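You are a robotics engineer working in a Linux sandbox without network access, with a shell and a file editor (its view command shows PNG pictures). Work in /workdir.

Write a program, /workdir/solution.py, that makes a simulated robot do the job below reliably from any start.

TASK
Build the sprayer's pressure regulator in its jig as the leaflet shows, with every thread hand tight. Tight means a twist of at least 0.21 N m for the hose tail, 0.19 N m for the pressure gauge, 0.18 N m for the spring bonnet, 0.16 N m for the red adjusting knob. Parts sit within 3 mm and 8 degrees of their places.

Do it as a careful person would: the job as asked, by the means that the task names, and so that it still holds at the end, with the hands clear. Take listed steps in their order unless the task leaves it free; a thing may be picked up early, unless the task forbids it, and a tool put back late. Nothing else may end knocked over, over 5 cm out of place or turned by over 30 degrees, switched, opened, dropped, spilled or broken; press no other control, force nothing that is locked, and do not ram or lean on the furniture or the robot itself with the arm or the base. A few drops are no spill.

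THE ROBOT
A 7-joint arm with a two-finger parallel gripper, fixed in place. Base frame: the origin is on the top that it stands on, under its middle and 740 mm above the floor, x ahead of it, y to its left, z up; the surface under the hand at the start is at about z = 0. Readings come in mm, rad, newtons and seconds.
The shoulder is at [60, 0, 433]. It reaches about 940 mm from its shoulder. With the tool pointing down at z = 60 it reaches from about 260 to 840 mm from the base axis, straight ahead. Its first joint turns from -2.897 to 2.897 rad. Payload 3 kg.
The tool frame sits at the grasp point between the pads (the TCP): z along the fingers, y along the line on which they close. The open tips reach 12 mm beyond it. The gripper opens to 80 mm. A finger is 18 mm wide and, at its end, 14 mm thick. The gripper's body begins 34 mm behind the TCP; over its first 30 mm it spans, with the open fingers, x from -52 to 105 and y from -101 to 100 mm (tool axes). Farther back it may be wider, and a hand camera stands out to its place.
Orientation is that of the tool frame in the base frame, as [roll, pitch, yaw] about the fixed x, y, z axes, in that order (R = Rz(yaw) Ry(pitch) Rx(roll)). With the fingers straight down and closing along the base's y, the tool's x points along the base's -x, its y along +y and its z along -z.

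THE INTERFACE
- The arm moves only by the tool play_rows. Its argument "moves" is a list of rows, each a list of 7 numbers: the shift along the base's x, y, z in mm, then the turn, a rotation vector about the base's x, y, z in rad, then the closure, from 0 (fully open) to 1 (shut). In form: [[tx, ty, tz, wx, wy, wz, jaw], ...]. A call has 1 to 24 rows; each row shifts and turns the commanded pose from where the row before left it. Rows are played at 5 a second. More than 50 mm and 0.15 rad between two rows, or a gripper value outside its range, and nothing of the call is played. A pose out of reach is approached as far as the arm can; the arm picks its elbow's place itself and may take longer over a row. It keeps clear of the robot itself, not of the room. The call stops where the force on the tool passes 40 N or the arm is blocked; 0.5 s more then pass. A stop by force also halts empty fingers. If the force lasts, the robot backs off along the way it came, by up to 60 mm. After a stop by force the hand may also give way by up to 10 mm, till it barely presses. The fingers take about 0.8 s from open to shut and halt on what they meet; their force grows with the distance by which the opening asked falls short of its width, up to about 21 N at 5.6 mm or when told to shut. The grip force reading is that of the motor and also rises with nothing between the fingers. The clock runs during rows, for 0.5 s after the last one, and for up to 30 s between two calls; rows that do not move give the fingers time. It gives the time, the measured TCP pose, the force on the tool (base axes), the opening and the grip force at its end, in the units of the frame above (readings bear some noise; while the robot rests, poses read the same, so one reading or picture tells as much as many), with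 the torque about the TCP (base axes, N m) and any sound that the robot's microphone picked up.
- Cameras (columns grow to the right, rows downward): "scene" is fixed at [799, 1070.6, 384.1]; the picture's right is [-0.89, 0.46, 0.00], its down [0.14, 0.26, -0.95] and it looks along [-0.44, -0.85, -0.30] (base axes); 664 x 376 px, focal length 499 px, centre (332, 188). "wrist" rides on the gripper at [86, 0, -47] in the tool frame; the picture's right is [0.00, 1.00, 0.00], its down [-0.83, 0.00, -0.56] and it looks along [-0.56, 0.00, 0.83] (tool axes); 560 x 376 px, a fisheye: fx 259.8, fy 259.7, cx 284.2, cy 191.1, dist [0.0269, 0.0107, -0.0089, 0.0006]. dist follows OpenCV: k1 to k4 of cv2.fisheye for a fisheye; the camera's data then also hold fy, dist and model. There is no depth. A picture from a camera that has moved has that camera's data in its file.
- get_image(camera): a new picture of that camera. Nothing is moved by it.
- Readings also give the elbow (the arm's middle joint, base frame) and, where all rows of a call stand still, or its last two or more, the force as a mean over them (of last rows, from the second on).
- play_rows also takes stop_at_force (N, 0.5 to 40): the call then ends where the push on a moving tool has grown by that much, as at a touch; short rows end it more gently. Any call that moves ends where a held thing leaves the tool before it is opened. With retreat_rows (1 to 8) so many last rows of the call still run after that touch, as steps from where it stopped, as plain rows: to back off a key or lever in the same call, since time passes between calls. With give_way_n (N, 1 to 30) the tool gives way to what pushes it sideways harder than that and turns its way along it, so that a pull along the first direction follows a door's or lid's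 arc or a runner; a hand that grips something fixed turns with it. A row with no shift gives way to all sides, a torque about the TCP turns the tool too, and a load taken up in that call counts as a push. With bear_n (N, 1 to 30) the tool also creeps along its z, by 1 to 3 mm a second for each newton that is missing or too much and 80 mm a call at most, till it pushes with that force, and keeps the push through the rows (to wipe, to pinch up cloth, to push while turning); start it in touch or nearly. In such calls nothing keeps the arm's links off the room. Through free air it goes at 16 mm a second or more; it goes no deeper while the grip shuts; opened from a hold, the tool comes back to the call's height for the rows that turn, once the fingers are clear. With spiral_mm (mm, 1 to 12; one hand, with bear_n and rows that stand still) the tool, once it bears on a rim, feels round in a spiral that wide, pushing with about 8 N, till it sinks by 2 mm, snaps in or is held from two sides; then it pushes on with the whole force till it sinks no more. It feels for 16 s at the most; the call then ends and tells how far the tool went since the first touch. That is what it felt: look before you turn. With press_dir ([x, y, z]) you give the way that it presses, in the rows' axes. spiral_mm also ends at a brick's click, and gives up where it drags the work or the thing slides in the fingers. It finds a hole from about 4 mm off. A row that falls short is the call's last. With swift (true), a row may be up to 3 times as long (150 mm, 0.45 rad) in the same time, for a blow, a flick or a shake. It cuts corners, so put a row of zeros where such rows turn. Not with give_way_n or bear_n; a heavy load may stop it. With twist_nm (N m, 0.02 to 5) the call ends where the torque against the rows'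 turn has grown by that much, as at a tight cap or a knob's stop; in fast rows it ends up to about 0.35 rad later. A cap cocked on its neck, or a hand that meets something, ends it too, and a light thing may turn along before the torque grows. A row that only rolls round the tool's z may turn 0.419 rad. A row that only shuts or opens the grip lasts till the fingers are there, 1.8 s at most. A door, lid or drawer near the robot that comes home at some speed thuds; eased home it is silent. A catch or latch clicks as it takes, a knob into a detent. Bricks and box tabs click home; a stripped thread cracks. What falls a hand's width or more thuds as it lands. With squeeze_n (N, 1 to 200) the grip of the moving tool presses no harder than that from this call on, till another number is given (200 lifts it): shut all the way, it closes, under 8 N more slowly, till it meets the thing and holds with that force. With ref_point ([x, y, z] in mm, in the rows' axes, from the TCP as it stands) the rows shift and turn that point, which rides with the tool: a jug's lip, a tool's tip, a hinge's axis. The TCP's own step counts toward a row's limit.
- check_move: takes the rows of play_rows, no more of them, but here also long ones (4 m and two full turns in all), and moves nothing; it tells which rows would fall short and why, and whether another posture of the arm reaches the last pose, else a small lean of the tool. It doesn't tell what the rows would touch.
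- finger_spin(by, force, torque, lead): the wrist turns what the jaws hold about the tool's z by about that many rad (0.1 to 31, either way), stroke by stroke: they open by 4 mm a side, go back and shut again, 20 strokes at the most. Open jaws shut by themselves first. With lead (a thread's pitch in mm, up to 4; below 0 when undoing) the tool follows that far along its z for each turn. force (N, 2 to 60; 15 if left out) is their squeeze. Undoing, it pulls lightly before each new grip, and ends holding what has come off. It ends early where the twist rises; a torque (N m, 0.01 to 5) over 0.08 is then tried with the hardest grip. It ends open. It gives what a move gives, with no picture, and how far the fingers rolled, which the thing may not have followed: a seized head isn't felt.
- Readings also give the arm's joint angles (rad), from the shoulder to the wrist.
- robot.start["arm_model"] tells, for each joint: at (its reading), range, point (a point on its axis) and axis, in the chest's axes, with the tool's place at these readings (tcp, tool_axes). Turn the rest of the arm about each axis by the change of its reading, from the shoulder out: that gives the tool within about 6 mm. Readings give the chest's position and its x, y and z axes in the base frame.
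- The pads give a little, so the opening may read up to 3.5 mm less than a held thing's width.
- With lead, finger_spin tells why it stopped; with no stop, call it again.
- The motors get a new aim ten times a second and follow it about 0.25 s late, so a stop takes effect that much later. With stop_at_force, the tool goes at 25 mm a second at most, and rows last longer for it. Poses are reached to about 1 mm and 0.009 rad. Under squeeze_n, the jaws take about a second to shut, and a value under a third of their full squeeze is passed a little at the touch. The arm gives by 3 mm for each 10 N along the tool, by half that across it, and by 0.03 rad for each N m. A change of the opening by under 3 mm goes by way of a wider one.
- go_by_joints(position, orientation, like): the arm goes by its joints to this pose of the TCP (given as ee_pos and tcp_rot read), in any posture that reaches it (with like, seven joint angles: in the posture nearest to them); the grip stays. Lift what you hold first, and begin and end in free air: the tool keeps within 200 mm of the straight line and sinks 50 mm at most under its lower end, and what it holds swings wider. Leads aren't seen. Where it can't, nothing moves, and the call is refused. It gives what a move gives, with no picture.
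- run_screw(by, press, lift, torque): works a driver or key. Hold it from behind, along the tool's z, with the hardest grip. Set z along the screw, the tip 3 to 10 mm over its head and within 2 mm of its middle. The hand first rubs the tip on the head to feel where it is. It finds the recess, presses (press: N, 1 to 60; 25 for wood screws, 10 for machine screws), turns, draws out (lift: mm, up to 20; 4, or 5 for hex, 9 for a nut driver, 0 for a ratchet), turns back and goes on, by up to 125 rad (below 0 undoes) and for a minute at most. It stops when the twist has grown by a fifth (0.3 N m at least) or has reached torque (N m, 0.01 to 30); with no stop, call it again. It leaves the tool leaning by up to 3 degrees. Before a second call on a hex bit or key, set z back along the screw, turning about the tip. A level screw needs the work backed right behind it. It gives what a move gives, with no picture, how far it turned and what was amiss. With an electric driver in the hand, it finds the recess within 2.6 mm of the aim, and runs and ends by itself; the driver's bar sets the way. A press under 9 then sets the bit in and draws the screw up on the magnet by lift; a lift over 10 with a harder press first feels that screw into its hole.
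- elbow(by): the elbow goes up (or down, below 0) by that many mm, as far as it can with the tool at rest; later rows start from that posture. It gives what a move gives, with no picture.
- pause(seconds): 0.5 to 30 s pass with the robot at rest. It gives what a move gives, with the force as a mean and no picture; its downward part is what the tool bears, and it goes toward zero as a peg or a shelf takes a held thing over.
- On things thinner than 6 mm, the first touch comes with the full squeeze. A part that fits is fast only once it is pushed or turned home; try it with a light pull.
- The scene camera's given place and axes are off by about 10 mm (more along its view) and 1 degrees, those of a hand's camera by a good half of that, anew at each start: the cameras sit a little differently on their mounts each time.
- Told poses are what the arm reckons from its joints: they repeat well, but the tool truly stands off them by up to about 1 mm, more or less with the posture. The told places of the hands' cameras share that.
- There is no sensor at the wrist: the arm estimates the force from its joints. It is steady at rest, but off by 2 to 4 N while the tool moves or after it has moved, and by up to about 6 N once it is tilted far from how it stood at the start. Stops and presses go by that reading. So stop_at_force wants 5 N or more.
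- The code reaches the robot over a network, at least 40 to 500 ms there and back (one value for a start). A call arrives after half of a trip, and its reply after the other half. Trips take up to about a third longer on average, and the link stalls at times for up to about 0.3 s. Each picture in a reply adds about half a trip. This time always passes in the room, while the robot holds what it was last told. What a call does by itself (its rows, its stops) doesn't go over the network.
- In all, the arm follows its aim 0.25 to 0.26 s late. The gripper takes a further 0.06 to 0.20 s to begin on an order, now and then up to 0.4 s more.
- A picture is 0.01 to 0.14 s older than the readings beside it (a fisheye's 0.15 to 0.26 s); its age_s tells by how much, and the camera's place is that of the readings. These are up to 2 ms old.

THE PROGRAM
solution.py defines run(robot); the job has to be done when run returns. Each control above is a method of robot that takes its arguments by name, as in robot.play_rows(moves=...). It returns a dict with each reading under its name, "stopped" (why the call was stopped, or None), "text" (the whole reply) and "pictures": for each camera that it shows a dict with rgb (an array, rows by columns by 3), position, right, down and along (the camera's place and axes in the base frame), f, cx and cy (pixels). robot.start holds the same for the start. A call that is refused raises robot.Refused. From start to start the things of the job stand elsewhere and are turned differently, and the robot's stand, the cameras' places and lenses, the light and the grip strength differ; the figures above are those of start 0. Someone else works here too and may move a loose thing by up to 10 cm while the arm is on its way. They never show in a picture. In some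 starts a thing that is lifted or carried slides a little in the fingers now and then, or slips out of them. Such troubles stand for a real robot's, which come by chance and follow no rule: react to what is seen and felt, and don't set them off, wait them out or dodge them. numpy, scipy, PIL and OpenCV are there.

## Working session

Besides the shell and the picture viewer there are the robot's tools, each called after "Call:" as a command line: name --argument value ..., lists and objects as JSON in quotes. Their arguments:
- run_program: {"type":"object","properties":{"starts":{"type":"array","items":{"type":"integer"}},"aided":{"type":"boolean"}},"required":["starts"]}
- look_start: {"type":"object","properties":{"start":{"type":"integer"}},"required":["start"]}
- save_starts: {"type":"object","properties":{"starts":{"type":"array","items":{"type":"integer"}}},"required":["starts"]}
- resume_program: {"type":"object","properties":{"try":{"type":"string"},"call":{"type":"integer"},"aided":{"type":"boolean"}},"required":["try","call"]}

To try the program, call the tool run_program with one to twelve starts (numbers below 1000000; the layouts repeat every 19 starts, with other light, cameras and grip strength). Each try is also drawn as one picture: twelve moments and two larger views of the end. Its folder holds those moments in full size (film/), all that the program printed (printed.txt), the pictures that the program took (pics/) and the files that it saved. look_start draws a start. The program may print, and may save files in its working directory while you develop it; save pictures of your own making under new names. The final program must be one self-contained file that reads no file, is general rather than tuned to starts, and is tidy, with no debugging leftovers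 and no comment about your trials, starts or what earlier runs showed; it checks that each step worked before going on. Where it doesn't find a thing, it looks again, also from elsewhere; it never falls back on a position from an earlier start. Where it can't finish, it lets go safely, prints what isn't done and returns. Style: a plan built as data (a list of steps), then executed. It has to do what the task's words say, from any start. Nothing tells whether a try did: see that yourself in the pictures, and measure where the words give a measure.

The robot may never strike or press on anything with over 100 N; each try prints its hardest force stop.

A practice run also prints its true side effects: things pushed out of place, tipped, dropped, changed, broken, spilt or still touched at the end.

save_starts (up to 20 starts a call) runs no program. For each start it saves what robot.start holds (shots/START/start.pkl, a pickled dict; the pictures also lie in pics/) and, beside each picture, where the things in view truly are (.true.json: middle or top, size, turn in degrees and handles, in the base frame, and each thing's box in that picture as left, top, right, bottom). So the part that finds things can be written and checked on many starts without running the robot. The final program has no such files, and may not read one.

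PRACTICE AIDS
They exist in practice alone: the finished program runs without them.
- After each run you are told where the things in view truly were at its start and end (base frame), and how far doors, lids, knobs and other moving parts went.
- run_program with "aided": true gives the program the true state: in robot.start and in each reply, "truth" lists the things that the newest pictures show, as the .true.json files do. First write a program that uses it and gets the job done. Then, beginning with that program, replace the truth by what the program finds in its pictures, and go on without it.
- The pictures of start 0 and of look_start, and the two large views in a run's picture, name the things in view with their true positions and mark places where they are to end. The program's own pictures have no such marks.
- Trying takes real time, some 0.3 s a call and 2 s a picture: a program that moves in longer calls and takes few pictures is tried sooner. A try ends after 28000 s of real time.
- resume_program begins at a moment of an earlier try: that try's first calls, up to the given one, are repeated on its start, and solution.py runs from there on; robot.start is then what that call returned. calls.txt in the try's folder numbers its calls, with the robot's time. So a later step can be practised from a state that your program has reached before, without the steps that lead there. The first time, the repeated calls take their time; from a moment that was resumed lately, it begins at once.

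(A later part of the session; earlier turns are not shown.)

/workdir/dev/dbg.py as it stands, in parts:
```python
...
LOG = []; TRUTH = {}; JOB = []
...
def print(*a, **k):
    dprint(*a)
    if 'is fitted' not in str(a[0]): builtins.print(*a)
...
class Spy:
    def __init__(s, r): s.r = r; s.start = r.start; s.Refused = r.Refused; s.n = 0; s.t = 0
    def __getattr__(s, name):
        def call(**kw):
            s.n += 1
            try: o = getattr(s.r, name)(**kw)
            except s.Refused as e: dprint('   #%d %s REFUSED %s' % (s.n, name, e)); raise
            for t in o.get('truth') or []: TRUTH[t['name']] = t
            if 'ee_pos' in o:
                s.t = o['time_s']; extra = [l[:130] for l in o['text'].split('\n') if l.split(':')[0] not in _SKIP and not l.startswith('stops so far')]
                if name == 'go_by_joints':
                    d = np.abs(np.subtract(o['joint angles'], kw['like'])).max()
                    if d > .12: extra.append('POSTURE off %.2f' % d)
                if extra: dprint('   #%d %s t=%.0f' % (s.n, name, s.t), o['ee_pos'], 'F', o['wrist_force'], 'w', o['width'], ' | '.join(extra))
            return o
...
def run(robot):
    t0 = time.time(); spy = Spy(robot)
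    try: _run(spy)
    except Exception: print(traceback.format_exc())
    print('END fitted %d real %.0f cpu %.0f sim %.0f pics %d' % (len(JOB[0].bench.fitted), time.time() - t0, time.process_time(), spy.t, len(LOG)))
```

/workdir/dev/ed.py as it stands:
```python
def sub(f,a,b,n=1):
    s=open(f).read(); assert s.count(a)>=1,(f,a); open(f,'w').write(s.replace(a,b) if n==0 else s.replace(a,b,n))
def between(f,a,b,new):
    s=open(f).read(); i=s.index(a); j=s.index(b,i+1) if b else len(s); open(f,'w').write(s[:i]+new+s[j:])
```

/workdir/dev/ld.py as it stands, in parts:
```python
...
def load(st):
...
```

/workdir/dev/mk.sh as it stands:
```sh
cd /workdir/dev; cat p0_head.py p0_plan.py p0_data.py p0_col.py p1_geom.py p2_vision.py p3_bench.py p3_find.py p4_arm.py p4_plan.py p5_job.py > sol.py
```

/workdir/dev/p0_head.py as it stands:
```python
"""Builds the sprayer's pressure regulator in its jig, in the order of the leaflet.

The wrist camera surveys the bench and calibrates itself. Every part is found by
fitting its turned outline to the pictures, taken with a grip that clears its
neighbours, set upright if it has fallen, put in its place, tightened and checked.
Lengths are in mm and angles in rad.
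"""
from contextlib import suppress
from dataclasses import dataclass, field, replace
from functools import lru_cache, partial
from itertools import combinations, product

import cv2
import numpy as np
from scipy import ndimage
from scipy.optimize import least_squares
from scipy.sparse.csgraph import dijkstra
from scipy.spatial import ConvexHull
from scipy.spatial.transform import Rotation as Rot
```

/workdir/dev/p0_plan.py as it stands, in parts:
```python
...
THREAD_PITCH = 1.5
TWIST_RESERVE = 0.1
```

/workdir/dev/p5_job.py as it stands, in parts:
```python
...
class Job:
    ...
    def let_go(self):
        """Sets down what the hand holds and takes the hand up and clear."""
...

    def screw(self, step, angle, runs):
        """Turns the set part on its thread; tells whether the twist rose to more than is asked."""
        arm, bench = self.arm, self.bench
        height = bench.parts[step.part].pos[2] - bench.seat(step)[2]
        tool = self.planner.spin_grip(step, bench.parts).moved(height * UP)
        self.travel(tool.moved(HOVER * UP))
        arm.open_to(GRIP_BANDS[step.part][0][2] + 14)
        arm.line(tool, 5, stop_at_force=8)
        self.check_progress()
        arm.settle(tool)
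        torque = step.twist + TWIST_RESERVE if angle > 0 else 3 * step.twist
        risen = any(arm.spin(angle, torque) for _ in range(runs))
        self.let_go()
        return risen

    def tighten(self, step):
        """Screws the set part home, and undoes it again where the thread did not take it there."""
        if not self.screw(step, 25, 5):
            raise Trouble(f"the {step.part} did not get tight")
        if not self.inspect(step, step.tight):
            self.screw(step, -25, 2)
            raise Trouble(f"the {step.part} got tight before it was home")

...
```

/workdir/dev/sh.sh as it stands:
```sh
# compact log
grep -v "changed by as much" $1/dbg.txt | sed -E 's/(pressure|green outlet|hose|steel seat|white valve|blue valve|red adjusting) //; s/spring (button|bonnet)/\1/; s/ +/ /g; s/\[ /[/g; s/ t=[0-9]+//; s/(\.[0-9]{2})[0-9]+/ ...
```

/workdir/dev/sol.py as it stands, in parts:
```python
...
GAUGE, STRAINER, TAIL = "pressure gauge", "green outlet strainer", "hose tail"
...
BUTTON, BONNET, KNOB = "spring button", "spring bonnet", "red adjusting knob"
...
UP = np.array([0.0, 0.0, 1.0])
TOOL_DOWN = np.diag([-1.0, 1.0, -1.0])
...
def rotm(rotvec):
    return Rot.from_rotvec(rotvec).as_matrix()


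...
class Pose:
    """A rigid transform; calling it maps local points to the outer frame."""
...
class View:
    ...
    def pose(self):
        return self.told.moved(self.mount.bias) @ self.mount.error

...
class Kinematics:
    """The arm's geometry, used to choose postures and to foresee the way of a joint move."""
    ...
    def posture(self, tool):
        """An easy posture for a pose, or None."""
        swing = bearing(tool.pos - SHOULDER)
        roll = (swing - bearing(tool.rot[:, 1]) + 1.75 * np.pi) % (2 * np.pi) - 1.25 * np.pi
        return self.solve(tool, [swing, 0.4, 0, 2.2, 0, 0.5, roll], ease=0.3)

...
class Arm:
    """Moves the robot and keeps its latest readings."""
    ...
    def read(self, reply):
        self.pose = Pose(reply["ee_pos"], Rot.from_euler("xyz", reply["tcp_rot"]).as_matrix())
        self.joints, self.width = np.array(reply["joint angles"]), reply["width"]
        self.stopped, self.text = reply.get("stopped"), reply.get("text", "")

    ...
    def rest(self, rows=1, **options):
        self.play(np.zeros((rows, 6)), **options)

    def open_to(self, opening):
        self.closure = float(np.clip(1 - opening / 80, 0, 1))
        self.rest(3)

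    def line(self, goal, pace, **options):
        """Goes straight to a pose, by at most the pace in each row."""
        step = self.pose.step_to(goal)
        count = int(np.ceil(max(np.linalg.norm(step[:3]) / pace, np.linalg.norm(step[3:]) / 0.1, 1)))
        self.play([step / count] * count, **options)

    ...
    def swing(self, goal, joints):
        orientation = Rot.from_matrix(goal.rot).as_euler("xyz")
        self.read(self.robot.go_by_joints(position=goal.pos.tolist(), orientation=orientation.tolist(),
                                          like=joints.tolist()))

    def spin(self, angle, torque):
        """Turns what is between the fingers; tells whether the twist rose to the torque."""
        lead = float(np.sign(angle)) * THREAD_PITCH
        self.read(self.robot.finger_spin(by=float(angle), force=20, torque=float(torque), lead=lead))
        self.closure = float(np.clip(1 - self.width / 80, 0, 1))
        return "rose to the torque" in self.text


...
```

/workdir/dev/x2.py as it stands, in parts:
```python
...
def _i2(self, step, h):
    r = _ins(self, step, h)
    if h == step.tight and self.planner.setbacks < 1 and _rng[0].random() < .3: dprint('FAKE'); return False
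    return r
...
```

View /workdir/runs/015_start112/film.png

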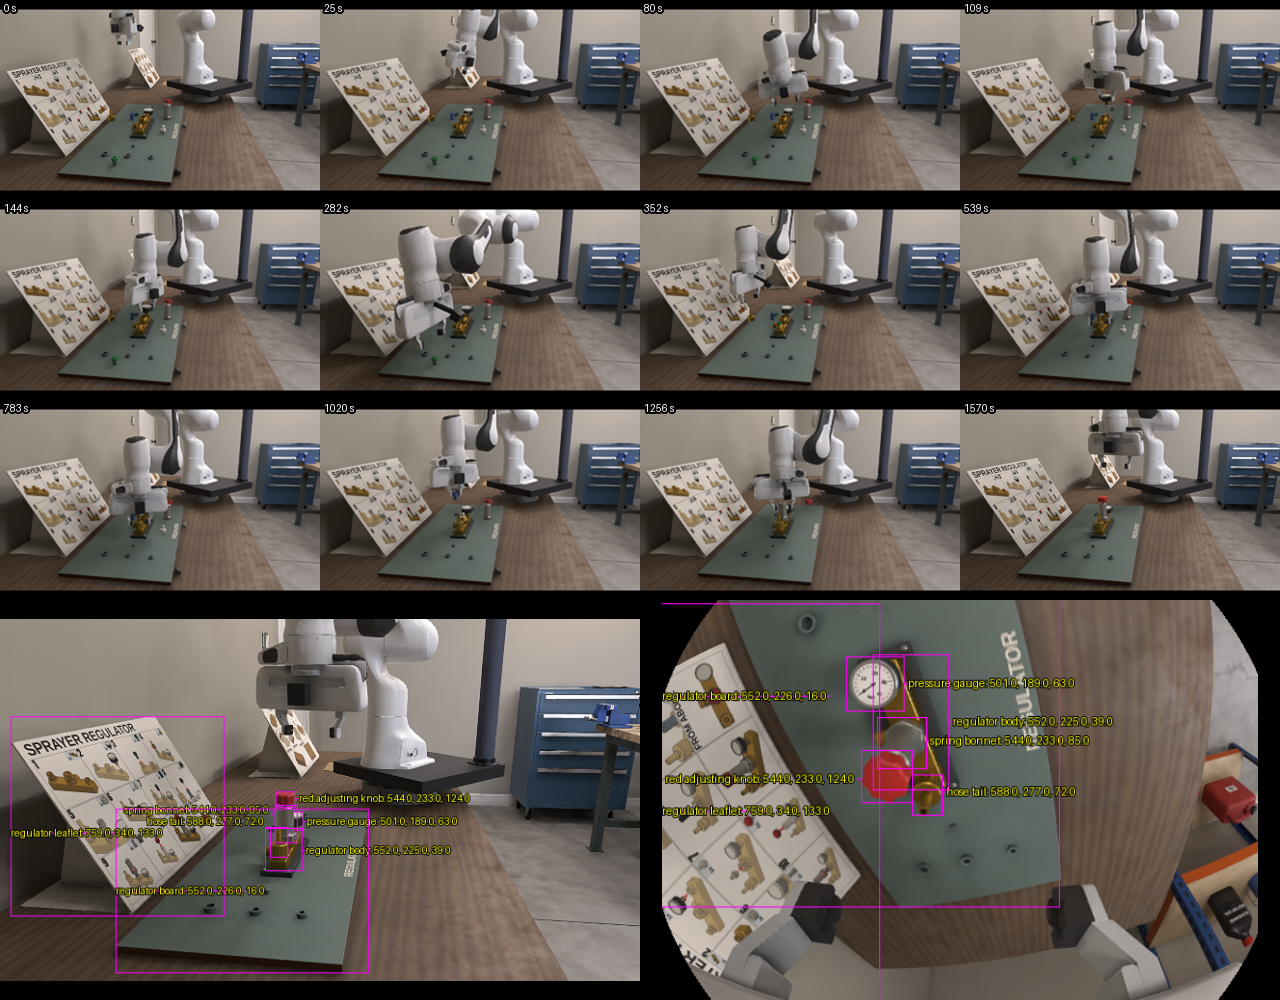

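```bash
cd /workdir; sed -n 166,175p runs/015_start112/calls.txt | cut -c1-200; cat > solution.py <<'E'
import numpy as np
def run(robot):
    def show(t, r): print(t, r['ee_pos'], 'yaw %.3f' % r['tcp_rot'][2], 'T', r['wrist_torque'], 'w', r['width'], 'g', r['gripper_force'], 'q7', r['joint angles'][6], r['stopped'])
    r = robot.start; show('start', r); print(r['text'][-300:])
    j = 1 - r['width'] / 80
    r = robot.play_rows(moves=[[0,0,0,0,0,.3,j]]*4); show('back', r)
    r = robot.play_rows(moves=[[0,0,0,0,0,0,1]]*4, squeeze_n=200); show('shut', r)
    for i in range(14):
        r = robot.play_rows(moves=[[0,0,0,0,0,-.06,1]]*2); show(i, r)
    r = robot.play_rows(moves=[[0,0,0,0,0,0,j]]*4); show('open', r)
    for t in (.24, .26, .28, .31):
        r = robot.finger_spin(by=6, force=20, torque=t, lead=1.5); show(t, r); print([l for l in r['text'].split('\n') if 'rolled' in l or 'strokes' in l])
E
```

```text
166 400.9 s play_rows
167 401.8 s play_rows
168 402.8 s play_rows
169 469.2 s finger_spin
170 538.6 s finger_spin
171 600.7 s finger_spin
172 662.1 s finger_spin
173 690.8 s finger_spin
174 692.3 s play_rows
175 694.1 s play_rows
```

Call:
resume_program --try "015_start112" --call 169

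```text
start 112: the program ran to its end; ended at 602 s after 21 calls; force stops 0; side effects: none; picture: runs/016_start112/film.png
truly, at the start (base frame, mm): steel seat ring middle [384.0, 292.0, 10.0], turned 32.0 degrees; white valve poppet middle [507.0, 310.0, 29.0], turned -109.0 degrees; blue valve spring middle [528.0, 119.0, 29.0], turned 172.0 degrees; spring button middle [625.0, 525.0, 8.0], turned -127.0 degrees; green outlet strainer middle [746.0, 402.0, 26.0], turned 97.0 degrees; hose tail middle [601.0, 68.0, 38.0], turned 87.0 degrees; pressure gauge middle [461.0, 143.0, 34.0], turned 74.0 degrees; spring bonnet middle [402.0, 201.0, 47.0], turned 5.0 degrees; red adjusting knob middle [293.0, 71.0, 33.0], turned -56.0 degrees; regulator leaflet middle [759.0, 34.0, 133.0], turned -135.0 degrees; regulator body middle [552.0, 225.0, 39.0], turned -135.0 degrees
truly, at the end (base frame, mm): steel seat ring middle [384.0, 292.0, 10.0], turned 32.0 degrees; white valve poppet middle [507.0, 310.0, 29.0], turned -109.0 degrees; blue valve spring middle [528.0, 119.0, 29.0], turned 172.0 degrees; spring button middle [625.0, 525.0, 8.0], turned -127.0 degrees; hose tail middle [589.0, 277.0, 72.0], turned 169.0 degrees; pressure gauge middle [501.0, 190.0, 63.0], turned 103.0 degrees; spring bonnet middle [402.0, 201.0, 47.0], turned 5.0 degrees; red adjusting knob middle [293.0, 71.0, 33.0], turned -56.0 degrees; regulator body middle [553.0, 226.0, 39.0], turned -135.0 degrees; regulator board middle [552.0, 226.0, 16.0], turned -135.0 degrees; regulator leaflet middle [759.0, 34.0, 133.0], turned -135.0 degrees
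start [589.3, 275.9, 69.3] yaw 1.230 T [0.1, 0.02, -0.1] w 46.0 g 0.1 q7 1.962 None
.18, -0.51]
wrist_torque: [0.1, 0.02, -0.1]
width: 46.0
gripper_force: 0.1
joint angles: [0.876, 0.85, -0.367, 1.911, 0.637, 0.501, 1.962]
elbow: [267.0, 202.9, 584.0]
chest position: [0.0, -0.1, 433.1]
chest axes: [[1.0, 0.0, 0.0], [0.0, 1.0, 0.0], [0.0, 0.0, 1.0]]
fingers rolled: 19.548
strokes: 7
back [589.3, 276.5, 68.8] yaw 2.438 T [-0.23, -0.02, -0.14] w 46.0 g 0.0 q7 0.944 None
shut [589.3, 276.6, 68.8] yaw 2.431 T [0.15, -0.24, -0.1] w 29.6 g 26.6 q7 0.948 None
0 [589.2, 276.8, 68.8] yaw 2.325 T [-0.13, 0.05, 0.18] w 29.6 g 27.1 q7 1.031 None
1 [589.7, 276.1, 68.8] yaw 2.204 T [0.0, -0.19, 0.16] w 30.0 g 26.8 q7 1.124 None
2 [589.7, 275.9, 69.1] yaw 2.079 T [0.02, -0.13, 0.15] w 30.4 g 27.4 q7 1.229 None
3 [589.2, 276.9, 69.1] yaw 1.960 T [-0.08, -0.03, 0.03] w 30.4 g 26.9 q7 1.326 None
4 [589.5, 276.3, 69.0] yaw 1.839 T [-0.1, 0.2, -0.07] w 30.0 g 26.7 q7 1.428 None
5 [589.4, 276.8, 69.0] yaw 1.721 T [-0.08, 0.09, 0.34] w 29.6 g 26.6 q7 1.522 None
6 [589.4, 276.3, 69.0] yaw 1.606 T [-0.05, 0.12, 0.19] w 30.0 g 27.0 q7 1.621 None
7 [589.3, 276.0, 69.0] yaw 1.481 T [0.14, 0.08, 0.17] w 30.4 g 26.8 q7 1.723 None
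8 [589.3, 276.2, 69.0] yaw 1.360 T [-0.04, 0.03, 0.08] w 30.4 g 27.1 q7 1.827 None
9 [589.2, 276.1, 69.0] yaw 1.238 T [-0.17, 0.05, 0.0] w 30.0 g 27.1 q7 1.932 None
10 [589.0, 275.8, 69.0] yaw 1.113 T [-0.08, -0.05, -0.04] w 29.3 g 26.8 q7 2.0 None
11 [589.0, 276.1, 69.1] yaw 1.005 T [0.02, -0.02, 0.23] w 30.0 g 26.7 q7 2.061 None
12 [588.3, 275.5, 69.4] yaw 0.883 T [0.03, 0.13, 0.15] w 30.4 g 26.9 q7 2.054 None
13 [588.0, 275.3, 69.3] yaw 0.784 T [-0.13, 0.08, 0.0] w 30.4 g 27.2 q7 2.073 None
open [588.0, 275.2, 69.3] yaw 0.783 T [-0.14, 0.05, 0.0] w 46.4 g 0.1 q7 2.073 None
0.24 [587.8, 276.4, 68.5] yaw -2.667 T [-0.09, 0.0, -0.13] w 47.9 g 0.1 q7 -0.74 the twist at the wrist rose to the torque asked for
['fingers rolled: 0.297', 'strokes: 2']
0.26 [587.7, 276.7, 68.3] yaw -2.759 T [0.09, 0.0, -0.13] w 46.0 g 0.0 q7 -0.646 the twist at the wrist rose to the torque asked for
['fingers rolled: 0.035', 'strokes: 2']
0.28 [589.7, 277.7, 68.6] yaw -1.546 T [-0.12, 0.03, -0.08] w 47.1 g 0.1 q7 -1.431 the twist at the wrist rose to the torque asked for
['fingers rolled: 5.655', 'strokes: 5']
0.31 [589.4, 276.7, 69.1] yaw -2.100 T [-0.06, 0.09, -0.18] w 46.7 g 0.0 q7 -0.754 the twist at the wrist rose to the torque asked for
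['fingers rolled: 4.677', 'strokes: 4']
```

```bash
cd /workdir; tail -2 runs/015_start112/calls.txt; cat dev/sol.py > solution.py; cat >> solution.py <<'E'

def run(robot):
    arm = Arm(robot); K = Kinematics(robot.start)
    def turned(name):
        return [t.get('turn', t.get('yaw', t)) for t in robot.get_image(camera='scene')['truth'] if t['name'] == name]
    def roll(step, n):
        out = []
        for i in range(n):
            r = robot.play_rows(moves=[[0,0,0,0,0,step,arm.closure]]); arm.read(r); out.append(r['wrist_torque'][2])
        return out
    for name, p, w in ((KNOB, (544.4, 233.2, 137), 35), (GAUGE, (501.2, 189.2, 76), 42), (TAIL, (588.8, 276.8, 69), 31)):
        yaw = np.radians(45)
        tool = Pose(p, rotm(yaw * UP) @ TOOL_DOWN)
        if name == GAUGE: tool = Pose(p, rotm((yaw) * UP) @ TOOL_DOWN)
        if name == TAIL: tool = Pose(p, rotm((yaw + np.pi) * UP) @ TOOL_DOWN)
        top = Pose([*p[:2], 200], tool.rot); arm.swing(top, K.posture(top)); arm.open_to(w + 14); arm.line(tool, 5, stop_at_force=8); print(name, arm.stopped, arm.pose.pos, turned(name))
        print(' free tighten', roll(-.008, 6)); print(' free undo', roll(.008, 6))
        arm.closure = 1.; arm.rest(4, squeeze_n=200); print(' w', arm.width)
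        print(' undo', roll(.008, 20), turned(name))
        arm.open_to(w + 14); arm.line(Pose([*p[:2], 200], arm.pose.rot), 10)
E
python - <<'E'
import json,glob
print(json.load(open(glob.glob('/workdir/shots/0/pics/*scene.true.json')[0]))[:1] if glob.glob('/workdir/shots/0/pics/*scene.true.json') else glob.glob('/workdir/shots/0/*/*'))
E
```

```text
510 1569.0 s go_by_joints
511 1570.0 s play_rowsTraceback (most recent call last):
  File "<stdin>", line 2, in <module>
KeyError: slice(None, 1, None)
```

Call:
resume_program --try "015_start112" --call 511 --aided true

```text
start 112: the program ran to its end; ended at 1707 s after 120 calls; force stops 0; side effects: none; picture: runs/017_start112/film.png
truly, at the start (base frame, mm): steel seat ring middle [384.0, 292.0, 10.0], turned 32.0 degrees; white valve poppet middle [507.0, 310.0, 29.0], turned -109.0 degrees; blue valve spring middle [528.0, 119.0, 29.0], turned 172.0 degrees; spring button middle [625.0, 525.0, 8.0], turned -127.0 degrees; green outlet strainer middle [746.0, 402.0, 26.0], turned 97.0 degrees; hose tail middle [601.0, 68.0, 38.0], turned 87.0 degrees; pressure gauge middle [461.0, 143.0, 34.0], turned 74.0 degrees; spring bonnet middle [402.0, 201.0, 47.0], turned 5.0 degrees; red adjusting knob middle [293.0, 71.0, 33.0], turned -56.0 degrees; regulator leaflet middle [759.0, 34.0, 133.0], turned -135.0 degrees; regulator body middle [552.0, 225.0, 39.0], turned -135.0 degrees
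truly, at the end (base frame, mm): hose tail middle [588.0, 277.0, 72.0], turned 170.0 degrees; pressure gauge middle [501.0, 189.0, 63.0], turned 103.0 degrees; spring bonnet middle [544.0, 233.0, 85.0], turned 30.0 degrees; red adjusting knob middle [544.0, 233.0, 124.0], turned -145.0 degrees; regulator body middle [552.0, 225.0, 39.0], turned -135.0 degrees; regulator board middle [552.0, 226.0, 16.0], turned -135.0 degrees; regulator leaflet middle [759.0, 34.0, 133.0], turned -135.0 degrees
red adjusting knob None [544.4 233.6 137.9] [-154.0]
 free tighten [0.11, 0.09, 0.05, -0.06, -0.04, 0.0]
 free undo [0.0, 0.0, 0.03, 0.01, 0.03, 0.03]
 w 33.4
 undo [-0.23, -0.31, -0.28, -0.27, -0.27, -0.28, -0.32, -0.31, -0.29, -0.29, -0.3, -0.35, -0.32, -0.29, -0.3, -0.27, -0.24, -0.25, -0.26, -0.26] [-145.0]
pressure gauge stopped in row 22: the force on the tool changed by as much as was asked; the commanded pose now lies on the row's line, as far along as the tool got [501.2 189.   97.2] [103.0]
 free tighten [0.02, 0.12, 0.1, 0.06, 0.04, 0.03]
 free undo [0.01, 0.03, 0.03, 0.02, -0.07, 0.01]
 w 0.0
 undo [0.08, 0.04, 0.0, 0.02, 0.02, 0.06, 0.13, 0.15, 0.1, 0.07, 0.04, 0.12, 0.13, 0.08, 0.11, 0.14, 0.06, 0.08, 0.03, 0.04] [103.0]
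hose tail stopped in row 23: the force on the tool changed by as much as was asked; the commanded pose now lies on the row's line, as far along as the tool got [589.1 276.5  97.2] [170.0]
 free tighten [0.05, 0.14, 0.13, 0.06, 0.03, 0.01]
 free undo [-0.04, 0.0, 0.11, 0.07, 0.09, 0.15]
 w 10.6
 undo [-0.09, -0.09, -0.06, -0.03, 0.05, 0.07, -0.03, 0.05, 0.0, 0.01, -0.01, 0.02, 0.02, 0.06, 0.09, 0.13, 0.04, 0.08, 0.07, -0.01] [170.0]
```

```bash
cd /workdir; sh dev/sh.sh runs/015_start112 | grep -E "inspect (bonnet|tail)"; python - <<'E'
s=open('solution.py').read()
s=s.replace("for name, p, w in ((KNOB, (544.4, 233.2, 137), 35), (GAUGE, (501.2, 189.2, 76), 42), (TAIL, (588.8, 276.8, 69), 31)):","for name, p, w in (((GAUGE, (501.2, 189.2, 76), 42), (TAIL, (588.8, 276.8, 64), 31)) if robot.start['time_s'] < 1000 else ((BONNET, (544.4, 233.2, 104), 29),)):").replace("roll(.008, 20)","roll(.012, 30)")
open('solution.py','w').write(s)
E
```

```text
#162 v38 inspect tail 0.60 True (want 53) at [-61.9 -10. 77.2] tilt 0
#186 v41 inspect tail 0.55 True (want 53) at [-62.5 -10.1 72.3] tilt 0
#204 v44 inspect tail 0.59 True (want 48) at [-62.1 -9.4 72. ] tilt 0
#425 v88 inspect bonnet 0.58 True (want 58) at [0.3 -9.8 91.1] tilt 0
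#446 v91 inspect bonnet 0.57 True (want 52) at [0.4 -9.6 85.2] tilt 0
```

Call:
resume_program --try "015_start112" --call 203 --aided true

```text
start 112: the program ran to its end; ended at 933 s after 102 calls; force stops 0; side effects: none; picture: runs/018_start112/film.png
truly, at the start (base frame, mm): steel seat ring middle [384.0, 292.0, 10.0], turned 32.0 degrees; white valve poppet middle [507.0, 310.0, 29.0], turned -109.0 degrees; blue valve spring middle [528.0, 119.0, 29.0], turned 172.0 degrees; spring button middle [625.0, 525.0, 8.0], turned -127.0 degrees; green outlet strainer middle [746.0, 402.0, 26.0], turned 97.0 degrees; hose tail middle [601.0, 68.0, 38.0], turned 87.0 degrees; pressure gauge middle [461.0, 143.0, 34.0], turned 74.0 degrees; spring bonnet middle [402.0, 201.0, 47.0], turned 5.0 degrees; red adjusting knob middle [293.0, 71.0, 33.0], turned -56.0 degrees; regulator leaflet middle [759.0, 34.0, 133.0], turned -135.0 degrees; regulator body middle [552.0, 225.0, 39.0], turned -135.0 degrees
truly, at the end (base frame, mm): steel seat ring middle [384.0, 292.0, 10.0], turned 32.0 degrees; white valve poppet middle [507.0, 310.0, 29.0], turned -109.0 degrees; blue valve spring middle [528.0, 119.0, 29.0], turned 172.0 degrees; spring button middle [625.0, 525.0, 8.0], turned -127.0 degrees; hose tail middle [588.0, 278.0, 72.0], turned 174.0 degrees; pressure gauge middle [501.0, 189.0, 63.0], turned 122.0 degrees; spring bonnet middle [402.0, 201.0, 47.0], turned 5.0 degrees; red adjusting knob middle [293.0, 71.0, 33.0], turned -56.0 degrees; regulator body middle [553.0, 226.0, 39.0], turned -135.0 degrees; regulator board middle [552.0, 226.0, 16.0], turned -135.0 degrees; regulator leaflet middle [759.0, 34.0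, 133.0], turned -135.0 degrees
pressure gauge None [500.7 189.4  74.6] [102.0]
 free tighten [0.01, -0.05, -0.05, -0.03, -0.13, -0.11]
 free undo [-0.05, 0.01, -0.01, -0.01, -0.09, -0.12]
 w 40.7
 undo [-0.29, -0.41, -0.37, -0.41, -0.31, -0.34, -0.39, -0.39, -0.36, -0.32, -0.34, -0.27, -0.24, -0.27, -0.35, -0.3, -0.28, -0.33, -0.31, -0.3, -0.2, -0.13, -0.12, -0.11, -0.18, -0.14, -0.14, -0.16, -0.16, -0.16] [122.0]
hose tail None [588.8 277.3  62.9] [170.0]
 free tighten [-0.14, -0.19, -0.05, -0.16, -0.07, -0.17]
 free undo [-0.18, -0.14, -0.16, -0.23, -0.17, -0.05]
 w 30.8
 undo [-0.36, -0.36, -0.41, -0.28, -0.42, -0.24, -0.22, -0.45, -0.37, -0.11, -0.19, -0.21, -0.15, -0.2, -0.03, 0.01, -0.16, -0.26, -0.13, -0.21, -0.06, -0.13, -0.3, -0.25, -0.2, -0.22, -0.21, -0.04, -0.06, -0.17] [174.0]
```

```bash
cd /workdir/dev; cat > e.py <<'E'
from ed import *
sub('p0_plan.py','TWIST_RESERVE = 0.1\n','# How much more twist than is asked each run of turns goes for; it falls, as weak fingers may slip before.\nTWIST_RESERVES = (0.1, 0.1, 0.08, 0.06, 0.04, 0.03, 0.02)\n')
sub('p5_job.py','''    def screw(self, step, angle, runs):
        """Turns the set part on its thread; tells whether the twist rose to more than is asked."""
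''','''    def screw(self, step, angle, torques):
        """Turns the set part on its thread, a run for each torque; tells whether two runs ended at their torque."""
''')
sub('p5_job.py','''        torque = step.twist + TWIST_RESERVE if angle > 0 else 3 * step.twist
        risen = any(arm.spin(angle, torque) for _ in range(runs))
        self.let_go()
        return risen
''','''        stops = list(islice((torque for torque in torques if arm.spin(angle, torque)), 2))
        self.let_go()
        return len(stops) == 2
''')
sub('p5_job.py','self.screw(step, 25, 5)','self.screw(step, 25, np.add(step.twist, TWIST_RESERVES))')
sub('p5_job.py','self.screw(step, -25, 2)','self.screw(step, -25, [3 * step.twist] * 2)')
sub('p0_head.py','combinations, product','combinations, islice, product')
sub('dbg.py',"            if 'ee_pos' in o:\n","            if 'ee_pos' in o:\n                s.g = max(s.g, o['gripper_force'])\n")
sub('dbg.py',"s.n = 0; s.t = 0","s.n = s.t = s.g = 0")
sub('dbg.py',"pics %d' % (len(JOB[0].bench.fitted), time.time() - t0, time.process_time(), spy.t, len(LOG)))","pics %d grip %.0f' % (len(JOB[0].bench.fitted), time.time() - t0, time.process_time(), spy.t, len(LOG), spy.g))")
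sub('x2.py',"_rng[0].random() < .3","_rng[0].random() < .05")
E
python e.py; sh mkd.sh x2.py; python lint.py; cd ../runs; for s in 86 79 82; do echo "== $s"; sh ../dev/sh.sh 015_start$s | grep -B3 -A4 "Trying" | cut -c1-170; done
```

```text
unused def run 1588
== 86
#167 v37 plan tail* tilt 87>11 lean -20>56 w 31/43 tcp [-3. 0. 17.] to [240. -115. 17.]
#170 v38 last_look 0.75 rolled 0.0
 #180 play_rows [111.9, 369.1, 78.6] F [1.0, -0.5, 0.1] w 0.0 stopped in row 5: the held thing left the tool; the commanded pose is now the measured one
Trying again, as the tail slipped out of the fingers.
#192 v41 identify tail 0.81 at [-281.4 86.3 29.4] tilt 90
#201 v44 inspect strainer 0.82 True (want 42) at [-62.1 -10. 53.6] tilt 0
 #202 go_by_joints [114.5, 360.6, 99.9] F [1.1, 0.3, 0.3] w 80.1 POSTURE off 0.14
#210 v47 identify tail 0.85 at [-281.2 86.4 29.4] tilt 90
--
#444 v94 plan bonnet tilt 0>0 lean 0>0 w 29/41 tcp [0. 0. 52.] to [-0. -10. 58.]
#447 v95 last_look 0.63 rolled 0.0
 #452 go_by_joints [611.8, 409.2, 113.3] F [-0.3, -0.4, -0.3] w 0.0 stopped: the held thing left the tool; the commanded pose is now the measured one | POSTURE off 0.52
Trying again, as the bonnet slipped out of the fingers.
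#464 v98 identify bonnet 0.61 at [214.4 130.1 47.1] tilt 0
#473 v101 inspect button 0.67 True (want 88) at [0.5 -10.7 95.8] tilt 1
#482 v104 identify bonnet 0.62 at [214.3 130.2 47.1] tilt 0
#482 v104 plan bonnet tilt 0>0 lean 0>0 w 29/41 tcp [0. 0. 52.] to [-0. -10. 58.]
--
#537 v115 plan knob tilt 0>0 lean 0>0 w 35/47 tcp [0. 0. 31.] to [-0. -10. 115.]
#541 v116 last_look 0.55 rolled 0.0
 #552 go_by_joints [513.1, 206.4, 92.0] F [0.0, -0.9, -0.3] w 0.0 stopped: the held thing left the tool; the commanded pose is now the measured one | POSTURE off 1.23
Trying again, as the knob slipped out of the fingers.
#564 v119 identify knob -0.05 at [98.5 -79. 31.3] tilt 90
#583 v125 identify knob 0.75 at [64.3 -75. 32.4] tilt 180
#593 v128 identify knob 0.76 at [64.2 -74.9 32.4] tilt 180
#593 v128 plan knob* tilt 180>112 lean -28>40 w 35/47 tcp [0. 0. 20.] to [160. -127. 43.] [29s]
== 79
#44 v14 plan gauge tilt 0>0 lean 0>0 w 42/54 tcp [0. 0. 32.] to [62. -10. 48.]
#48 v15 last_look 0.40 rolled 0.0
 #56 play_rows [361.3, 270.7, 77.3] F [0.6, -0.4, -1.0] w 0.0 stopped in row 5: the held thing left the tool; the commanded pose is now the measured one
Trying again, as the gauge slipped out of the fingers.
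 #67 go_by_joints [354.3, 268.3, 89.7] F [0.1, 0.1, -0.3] w 80.0 POSTURE off 0.18
#69 v18 identify gauge 0.37 at [3.9 -166. 19.3] tilt 0
 #70 go_by_joints [353.9, 267.4, 89.6] F [-0.2, 0.4, -0.7] w 80.0 POSTURE off 0.18
#79 v21 identify gauge 0.40 at [4. -165.8 19.3] tilt 0
--
#238 v51 identify ring 0.74 at [159. -0.8 19.7] tilt 0
#238 v51 identify button 0.65 at [159.1 0.4 21.4] tilt 28
#238 v51 plan ring tilt 0>0 lean 0>0 w 20/32 tcp [0. 0. 18.] to [0. -10. 60.]
Trying again, as the ring is no longer where it was.
#250 v55 identify ring -0.09 at [156.6 6. 20. ] tilt 0
#250 v55 identify button -0.10 at [156.1 5.2 22. ] tilt 0
#268 v61 identify ring 0.57 at [-29.1 85.2 23.8] tilt 90
#268 v61 identify button 0.88 at [-29. 85. 21.8] tilt 0
--
#495 v107 plan knob tilt 0>0 lean 0>0 w 35/47 tcp [0. 0. 31.] to [0. -10. 114.]
#498 v108 last_look 0.71 rolled 0.0
 #503 go_by_joints [473.7, 162.1, 191.2] F [0.6, -1.4, -0.6] w 0.0 heard: thud | stopped: the held thing left the tool; the commanded pose is now the measured one
Trying again, as the knob slipped out of the fingers.
#515 v111 inspect knob -0.04 False (want 114.5) at [-0.3 -10. 82.5] tilt 0
#524 v114 identify knob -0.01 at [-2.4 9.6 57.2] tilt 90
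 #531 go_by_joints [457.3, 163.8, 251.9] F [0.3, -0.7, -0.4] w 80.0 POSTURE off 0.13
 #534 go_by_joints [518.5, 17.3, 101.2] F [0.5, 0.1, -1.0] w 80.0 POSTURE off 0.12
== 82
#280 v60 identify spring 0.81 at [46.5 -53.2 28.7] tilt 0
#280 v60 plan spring tilt 0>0 lean 16>16 w 18/30 tcp [0. 0. 27.] to [-0. -11. 65.]
#285 v61 last_look 0.61 rolled 0.0
Trying again, as the spring slipped out of the fingers.
 #299 go_by_joints [401.2, 285.2, 132.1] F [2.1, 0.8, 0.5] w 80.1 POSTURE off 0.17
 #300 go_by_joints [401.9, 285.8, 97.3] F [2.5, 1.6, 0.8] w 80.1 POSTURE off 0.16
#302 v64 identify spring 0.84 at [47.3 -55.4 28.6] tilt 0
#312 v67 inspect poppet 0.84 True (want 49) at [-0.4 -10.5 63.6] tilt 0
--
#404 v86 identify bonnet 0.63 at [65.8 136.1 46.7] tilt 0
#404 v86 plan bonnet tilt 0>0 lean 0>0 w 29/41 tcp [0. 0. 52.] to [-0. -10. 58.]
#407 v87 last_look 0.61 rolled 0.0
Trying again, as the bonnet slipped out of the fingers.
#426 v90 identify bonnet 0.59 at [66.3 134. 46.7] tilt 0
#435 v93 inspect button 0.74 True (want 88) at [1.1 -10.5 95.4] tilt 1
#444 v96 identify bonnet 0.59 at [66.3 134.2 46.7] tilt 0
#444 v96 plan bonnet tilt 0>0 lean 0>0 w 29/41 tcp [0. 0. 52.] to [-0. -10. 58.]
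```

Call:
run_program --starts '[190,191,192,194,195,197,198,199]' --aided true

```text
start 190: the program ran to its end; ended at 1529 s after 671 calls; force stops 0; side effects: none; picture: runs/019_start190/film.png
truly, at the start (base frame, mm): steel seat ring middle [461.0, 445.0, 20.0], turned -22.0 degrees; white valve poppet middle [379.0, 423.0, 15.0], turned -39.0 degrees; blue valve spring middle [618.0, 390.0, 29.0], turned 143.0 degrees; spring button middle [578.0, 274.0, 22.0], turned 167.0 degrees; green outlet strainer middle [632.0, 562.0, 26.0], turned 161.0 degrees; hose tail middle [502.0, 571.0, 24.0], turned 30.0 degrees; pressure gauge middle [384.0, 193.0, 34.0], turned -126.0 degrees; spring bonnet middle [377.0, 105.0, 47.0], turned 101.0 degrees; red adjusting knob middle [495.0, 168.0, 33.0], turned -32.0 degrees; regulator body middle [482.0, 296.0, 39.0], turned -135.0 degrees; regulator board middle [481.0, 297.0, 16.0], turned -135.0 degrees
truly, at the end (base frame, mm): hose tail middle [517.0, 347.0, 72.0], turned -59.0 degrees; pressure gauge middle [430.0, 259.0, 63.0], turned -122.0 degrees; spring bonnet middle [474.0, 303.0, 85.0], turned 135.0 degrees; red adjusting knob middle [474.0, 303.0, 124.0], turned 6.0 degrees; regulator body middle [482.0, 296.0, 39.0], turned -135.0 degrees; regulator board middle [481.0, 297.0, 16.0], turned -135.0 degrees; regulator leaflet middle [683.0, 122.0, 133.0], turned -136.0 degrees
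Trying again, as the pressure gauge slipped out of the fingers.
Trying again, as the green outlet strainer slipped out of the fingers.
Trying again, as the blue valve spring slipped out of the fingers.
Trying again, as the spring bonnet slipped out of the fingers.
END fitted 9 real 1357 cpu 137 sim 1529 pics 147 grip 31

start 191: the program ran to its end; ended at 2213 s after 1045 calls; force stops 0; side effects: none; picture: runs/019_start191/film.png
truly, at the start (base frame, mm): steel seat ring middle [30.0, 404.0, 20.0], turned -116.0 degrees; white valve poppet middle [295.0, 233.0, 15.0], turned -113.0 degrees; blue valve spring middle [203.0, 579.0, 29.0], turned -32.0 degrees; spring button middle [213.0, 516.0, 22.0], turned -151.0 degrees; green outlet strainer middle [325.0, 382.0, 26.0], turned -114.0 degrees; hose tail middle [214.0, 109.0, 13.0], turned -122.0 degrees; pressure gauge middle [171.0, 324.0, 34.0], turned -151.0 degrees; spring bonnet middle [259.0, 625.0, 47.0], turned -68.0 degrees; red adjusting knob middle [430.0, 651.0, 33.0], turned -165.0 degrees; regulator leaflet middle [60.0, 632.0, 133.0], turned 43.0 degrees; regulator body middle [261.0, 446.0, 39.0], turned 45.0 degrees; regulator board middle [262.0, 446.0, 16.0], turned 45.0 degrees
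truly, at the end (base frame, mm): hose tail middle [225.0, 394.0, 72.0], turned -103.0 degrees; pressure gauge middle [312.0, 482.0, 63.0], turned -77.0 degrees; spring bonnet middle [268.0, 438.0, 85.0], turned -85.0 degrees; red adjusting knob middle [268.0, 438.0, 124.0], turned -116.0 degrees; regulator body middle [260.0, 446.0, 39.0], turned 45.0 degrees; regulator board middle [262.0, 446.0, 16.0], turned 45.0 degrees; regulator leaflet middle [60.0, 632.0, 133.0], turned 43.0 degrees
Trying again, as the pressure gauge slipped out of the fingers.
Trying again, as the green outlet strainer slipped out of the fingers.
Trying again, as the hose tail slipped out of the fingers.
Trying again, as the steel seat ring slipped out of the fingers.
Trying again, as the white valve poppet slipped out of the fingers.
Trying again, as the blue valve spring slipped out of the fingers.
Trying again, as the spring bonnet slipped out of the fingers.
END fitted 9 real 1763 cpu 235 sim 2213 pics 249 grip 35

start 192: the program ran to its end; ended at 1926 s after 814 calls; force stops 0; side effects: none; picture: runs/019_start192/film.png
truly, at the start (base frame, mm): steel seat ring middle [247.0, 498.0, 20.0], turned -69.0 degrees; white valve poppet middle [274.0, 439.0, 15.0], turned 176.0 degrees; blue valve spring middle [277.0, 583.0, 29.0], turned 87.0 degrees; spring button middle [124.0, 314.0, 22.0], turned -102.0 degrees; green outlet strainer middle [202.0, 393.0, 26.0], turned -144.0 degrees; hose tail middle [153.0, 647.0, 38.0], turned -7.0 degrees; pressure gauge middle [283.0, 730.0, 34.0], turned -50.0 degrees; spring bonnet middle [346.0, 683.0, 47.0], turned 169.0 degrees; red adjusting knob middle [253.0, 800.0, 33.0], turned -107.0 degrees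; regulator body middle [155.0, 552.0, 39.0], turned 45.0 degrees; regulator board middle [155.0, 552.0, 16.0], turned 45.0 degrees; regulator leaflet middle [-101.0, 679.0, 133.0], turned 46.0 degrees
truly, at the end (base frame, mm): hose tail middle [119.0, 500.0, 72.0], turned 127.0 degrees; pressure gauge middle [206.0, 588.0, 63.0], turned 163.0 degrees; spring bonnet middle [162.0, 544.0, 85.0], turned -136.0 degrees; red adjusting knob middle [162.0, 544.0, 124.0], turned -36.0 degrees; regulator body middle [154.0, 552.0, 39.0], turned 45.0 degrees; regulator board middle [155.0, 552.0, 16.0], turned 45.0 degrees; regulator leaflet middle [-101.0, 679.0, 133.0], turned 46.0 degrees
Trying again, as the pressure gauge got tight before it was home.
Trying again, as the hose tail slipped out of the fingers.
Trying again, as the blue valve spring slipped out of the fingers.
Trying again, as the spring bonnet slipped out of the fingers.
Trying again, as the red adjusting knob slipped out of the fingers.
END fitted 9 real 1608 cpu 163 sim 1926 pics 178 grip 22

start 194: the program ran to its end; ended at 1251 s after 470 calls; force stops 1, the hardest at 40 N; side effects: none; picture: runs/019_start194/film.png
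truly, at the start (base frame, mm): steel seat ring middle [165.0, 679.0, 20.0], turned -103.0 degrees; white valve poppet middle [374.0, 681.0, 29.0], turned 148.0 degrees; blue valve spring middle [416.0, 597.0, 29.0], turned 57.0 degrees; spring button middle [164.0, 631.0, 22.0], turned 61.0 degrees; green outlet strainer middle [418.0, 450.0, 26.0], turned -18.0 degrees; hose tail middle [212.0, 547.0, 38.0], turned 9.0 degrees; pressure gauge middle [278.0, 211.0, 34.0], turned -126.0 degrees; spring bonnet middle [345.0, 321.0, 47.0], turned 156.0 degrees; red adjusting knob middle [416.0, 536.0, 33.0], turned -8.0 degrees; regulator leaflet middle [560.0, 500.0, 133.0], turned -90.0 degrees; regulator body middle [281.0, 500.0, 39.0], turned -90.0 degrees; regulator board middle [280.0, 500.0, 16.0], turned -90.0 degrees
truly, at the end (base frame, mm): hose tail middle [270.0, 562.0, 72.0], turned -91.0 degrees; pressure gauge middle [270.0, 438.0, 63.0], turned -66.0 degrees; spring bonnet middle [270.0, 500.0, 85.0], turned -142.0 degrees; red adjusting knob middle [270.0, 500.0, 124.0], turned 53.0 degrees; regulator body middle [281.0, 500.0, 39.0], turned -90.0 degrees; regulator board middle [280.0, 500.0, 16.0], turned -90.0 degrees; regulator leaflet middle [560.0, 500.0, 133.0], turned -90.0 degrees
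END fitted 9 real 1110 cpu 84 sim 1251 pics 96 grip 32

start 195: the program ran to its end; ended at 1831 s after 768 calls; force stops 0; side effects: none; picture: runs/019_start195/film.png
truly, at the start (base frame, mm): steel seat ring middle [646.0, 152.0, 20.0], turned -4.0 degrees; white valve poppet middle [521.0, 100.0, 29.0], turned 44.0 degrees; blue valve spring middle [421.0, 19.0, 15.0], turned -117.0 degrees; spring button middle [499.0, 296.0, 22.0], turned -173.0 degrees; green outlet strainer middle [267.0, 203.0, 26.0], turned 9.0 degrees; hose tail middle [282.0, 307.0, 38.0], turned 143.0 degrees; pressure gauge middle [763.0, 81.0, 34.0], turned -36.0 degrees; spring bonnet middle [610.0, 313.0, 47.0], turned 156.0 degrees; red adjusting knob middle [535.0, 6.0, 19.0], turned -27.0 degrees; regulator leaflet middle [479.0, 457.0, 133.0], turned -2.0 degrees; regulator body middle [500.0, 181.0, 39.0], turned 0.0 degrees; regulator board middle [500.0, 180.0, 16.0], turned 0.0 degrees
truly, at the end (base frame, mm): hose tail middle [438.0, 169.0, 72.0], turned 130.0 degrees; pressure gauge middle [562.0, 170.0, 63.0], turned 78.0 degrees; spring bonnet middle [500.0, 170.0, 85.0], turned 131.0 degrees; red adjusting knob middle [500.0, 170.0, 124.0], turned -2.0 degrees; regulator body middle [500.0, 181.0, 39.0], turned 0.0 degrees; regulator board middle [500.0, 180.0, 16.0], turned 0.0 degrees; regulator leaflet middle [479.0, 457.0, 133.0], turned -2.0 degrees
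Trying again, as the pressure gauge slipped out of the fingers.
Trying again, as the arm refused a move.
Trying again, as the pressure gauge slipped out of the fingers.
Trying again, as the hose tail slipped out of the fingers.
Trying again, as the white valve poppet slipped out of the fingers.
Trying again, as the blue valve spring slipped out of the fingers.
END fitted 9 real 1462 cpu 156 sim 1831 pics 169 grip 36

start 197: the program ran to its end; ended at 1954 s after 799 calls; force stops 0; side effects: none; picture: runs/019_start197/film.png
truly, at the start (base frame, mm): steel seat ring middle [121.0, 561.0, 20.0], turned -85.0 degrees; white valve poppet middle [216.0, 373.0, 29.0], turned -35.0 degrees; blue valve spring middle [269.0, 590.0, 29.0], turned 134.0 degrees; spring button middle [177.0, 589.0, 22.0], turned 52.0 degrees; green outlet strainer middle [136.0, 294.0, 26.0], turned -149.0 degrees; hose tail middle [74.0, 421.0, 38.0], turned 79.0 degrees; pressure gauge middle [441.0, 629.0, 34.0], turned -21.0 degrees; spring bonnet middle [198.0, 641.0, 47.0], turned -163.0 degrees; red adjusting knob middle [239.0, 477.0, 33.0], turned 138.0 degrees; regulator body middle [190.0, 517.0, 39.0], turned 45.0 degrees; regulator board middle [191.0, 516.0, 16.0], turned 45.0 degrees; regulator leaflet middle [-24.0, 702.0, 133.0], turned 45.0 degrees
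truly, at the end (base frame, mm): hose tail middle [154.0, 465.0, 72.0], turned -2.0 degrees; pressure gauge middle [241.0, 553.0, 63.0], turned 82.0 degrees; spring bonnet middle [198.0, 509.0, 85.0], turned -93.0 degrees; red adjusting knob middle [198.0, 509.0, 124.0], turned 151.0 degrees; regulator body middle [190.0, 517.0, 39.0], turned 45.0 degrees; regulator board middle [191.0, 516.0, 16.0], turned 45.0 degrees; regulator leaflet middle [-24.0, 702.0, 133.0], turned 45.0 degrees
Trying again, as the pressure gauge slipped out of the fingers.
Trying again, as the steel seat ring slipped out of the fingers.
Trying again, as the white valve poppet slipped out of the fingers.
END fitted 9 real 1602 cpu 205 sim 1954 pics 182 grip 41

start 198: the program ran to its end; ended at 1538 s after 634 calls; force stops 0; side effects: none; picture: runs/019_start198/film.png
truly, at the start (base frame, mm): steel seat ring middle [554.0, 124.0, 20.0], turned -153.0 degrees; white valve poppet middle [186.0, 377.0, 29.0], turned -157.0 degrees; blue valve spring middle [481.0, 316.0, 29.0], turned -133.0 degrees; spring button middle [421.0, 56.0, 8.0], turned -112.0 degrees; green outlet strainer middle [469.0, 353.0, 26.0], turned -62.0 degrees; hose tail middle [238.0, 54.0, 24.0], turned -102.0 degrees; pressure gauge middle [316.0, 368.0, 34.0], turned 70.0 degrees; spring bonnet middle [406.0, 359.0, 47.0], turned 103.0 degrees; red adjusting knob middle [685.0, 144.0, 33.0], turned 138.0 degrees; regulator leaflet middle [463.0, 514.0, 133.0], turned 1.0 degrees; regulator body middle [450.0, 231.0, 39.0], turned 0.0 degrees; regulator board middle [450.0, 230.0, 16.0], turned 0.0 degrees
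truly, at the end (base frame, mm): hose tail middle [389.0, 219.0, 72.0], turned 153.0 degrees; pressure gauge middle [513.0, 220.0, 63.0], turned -145.0 degrees; spring bonnet middle [451.0, 219.0, 85.0], turned 147.0 degrees; red adjusting knob middle [451.0, 219.0, 124.0], turned 161.0 degrees; regulator body middle [450.0, 231.0, 39.0], turned 0.0 degrees; regulator board middle [450.0, 230.0, 16.0], turned 0.0 degrees; regulator leaflet middle [463.0, 514.0, 133.0], turned 1.0 degrees
Trying again, as the pressure gauge slipped out of the fingers.
Trying again, as the green outlet strainer slipped out of the fingers.
Trying again, as the steel seat ring slipped out of the fingers.
Trying again, as the red adjusting knob slipped out of the fingers.
END fitted 9 real 1335 cpu 136 sim 1538 pics 139 grip 39

start 199: the program ran to its end; ended at 1814 s after 677 calls; force stops 0; side effects: none; picture: runs/019_start199/film.png
truly, at the start (base frame, mm): steel seat ring middle [526.0, -154.0, 20.0], turned -86.0 degrees; white valve poppet middle [431.0, -160.0, 29.0], turned -126.0 degrees; blue valve spring middle [308.0, -202.0, 29.0], turned -91.0 degrees; spring button middle [262.0, -279.0, 22.0], turned 100.0 degrees; green outlet strainer middle [226.0, -237.0, 26.0], turned 88.0 degrees; hose tail middle [359.0, -32.0, 38.0], turned -178.0 degrees; pressure gauge middle [311.0, -380.0, 20.0], turned -3.0 degrees; spring bonnet middle [437.0, -368.0, 47.0], turned -176.0 degrees; red adjusting knob middle [543.0, -337.0, 33.0], turned 171.0 degrees; regulator body middle [411.0, -225.0, 39.0], turned -45.0 degrees; regulator board middle [410.0, -226.0, 16.0], turned -45.0 degrees; regulator leaflet middle [572.0, 1.0, 133.0], turned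 -42.0 degrees
truly, at the end (base frame, mm): hose tail middle [359.0, -190.0, 72.0], turned 153.0 degrees; pressure gauge middle [447.0, -277.0, 63.0], turned -36.0 degrees; spring bonnet middle [403.0, -233.0, 85.0], turned 155.0 degrees; red adjusting knob middle [403.0, -233.0, 124.0], turned 145.0 degrees; regulator body middle [411.0, -225.0, 39.0], turned -45.0 degrees; regulator board middle [410.0, -226.0, 16.0], turned -45.0 degrees; regulator leaflet middle [572.0, 1.0, 133.0], turned -42.0 degrees
Trying again, as the pressure gauge slipped out of the fingers.
Trying again, as the hose tail slipped out of the fingers.
Trying again, as the spring button is no longer where it was.
END fitted 9 real 1459 cpu 147 sim 1814 pics 144 grip 31
```

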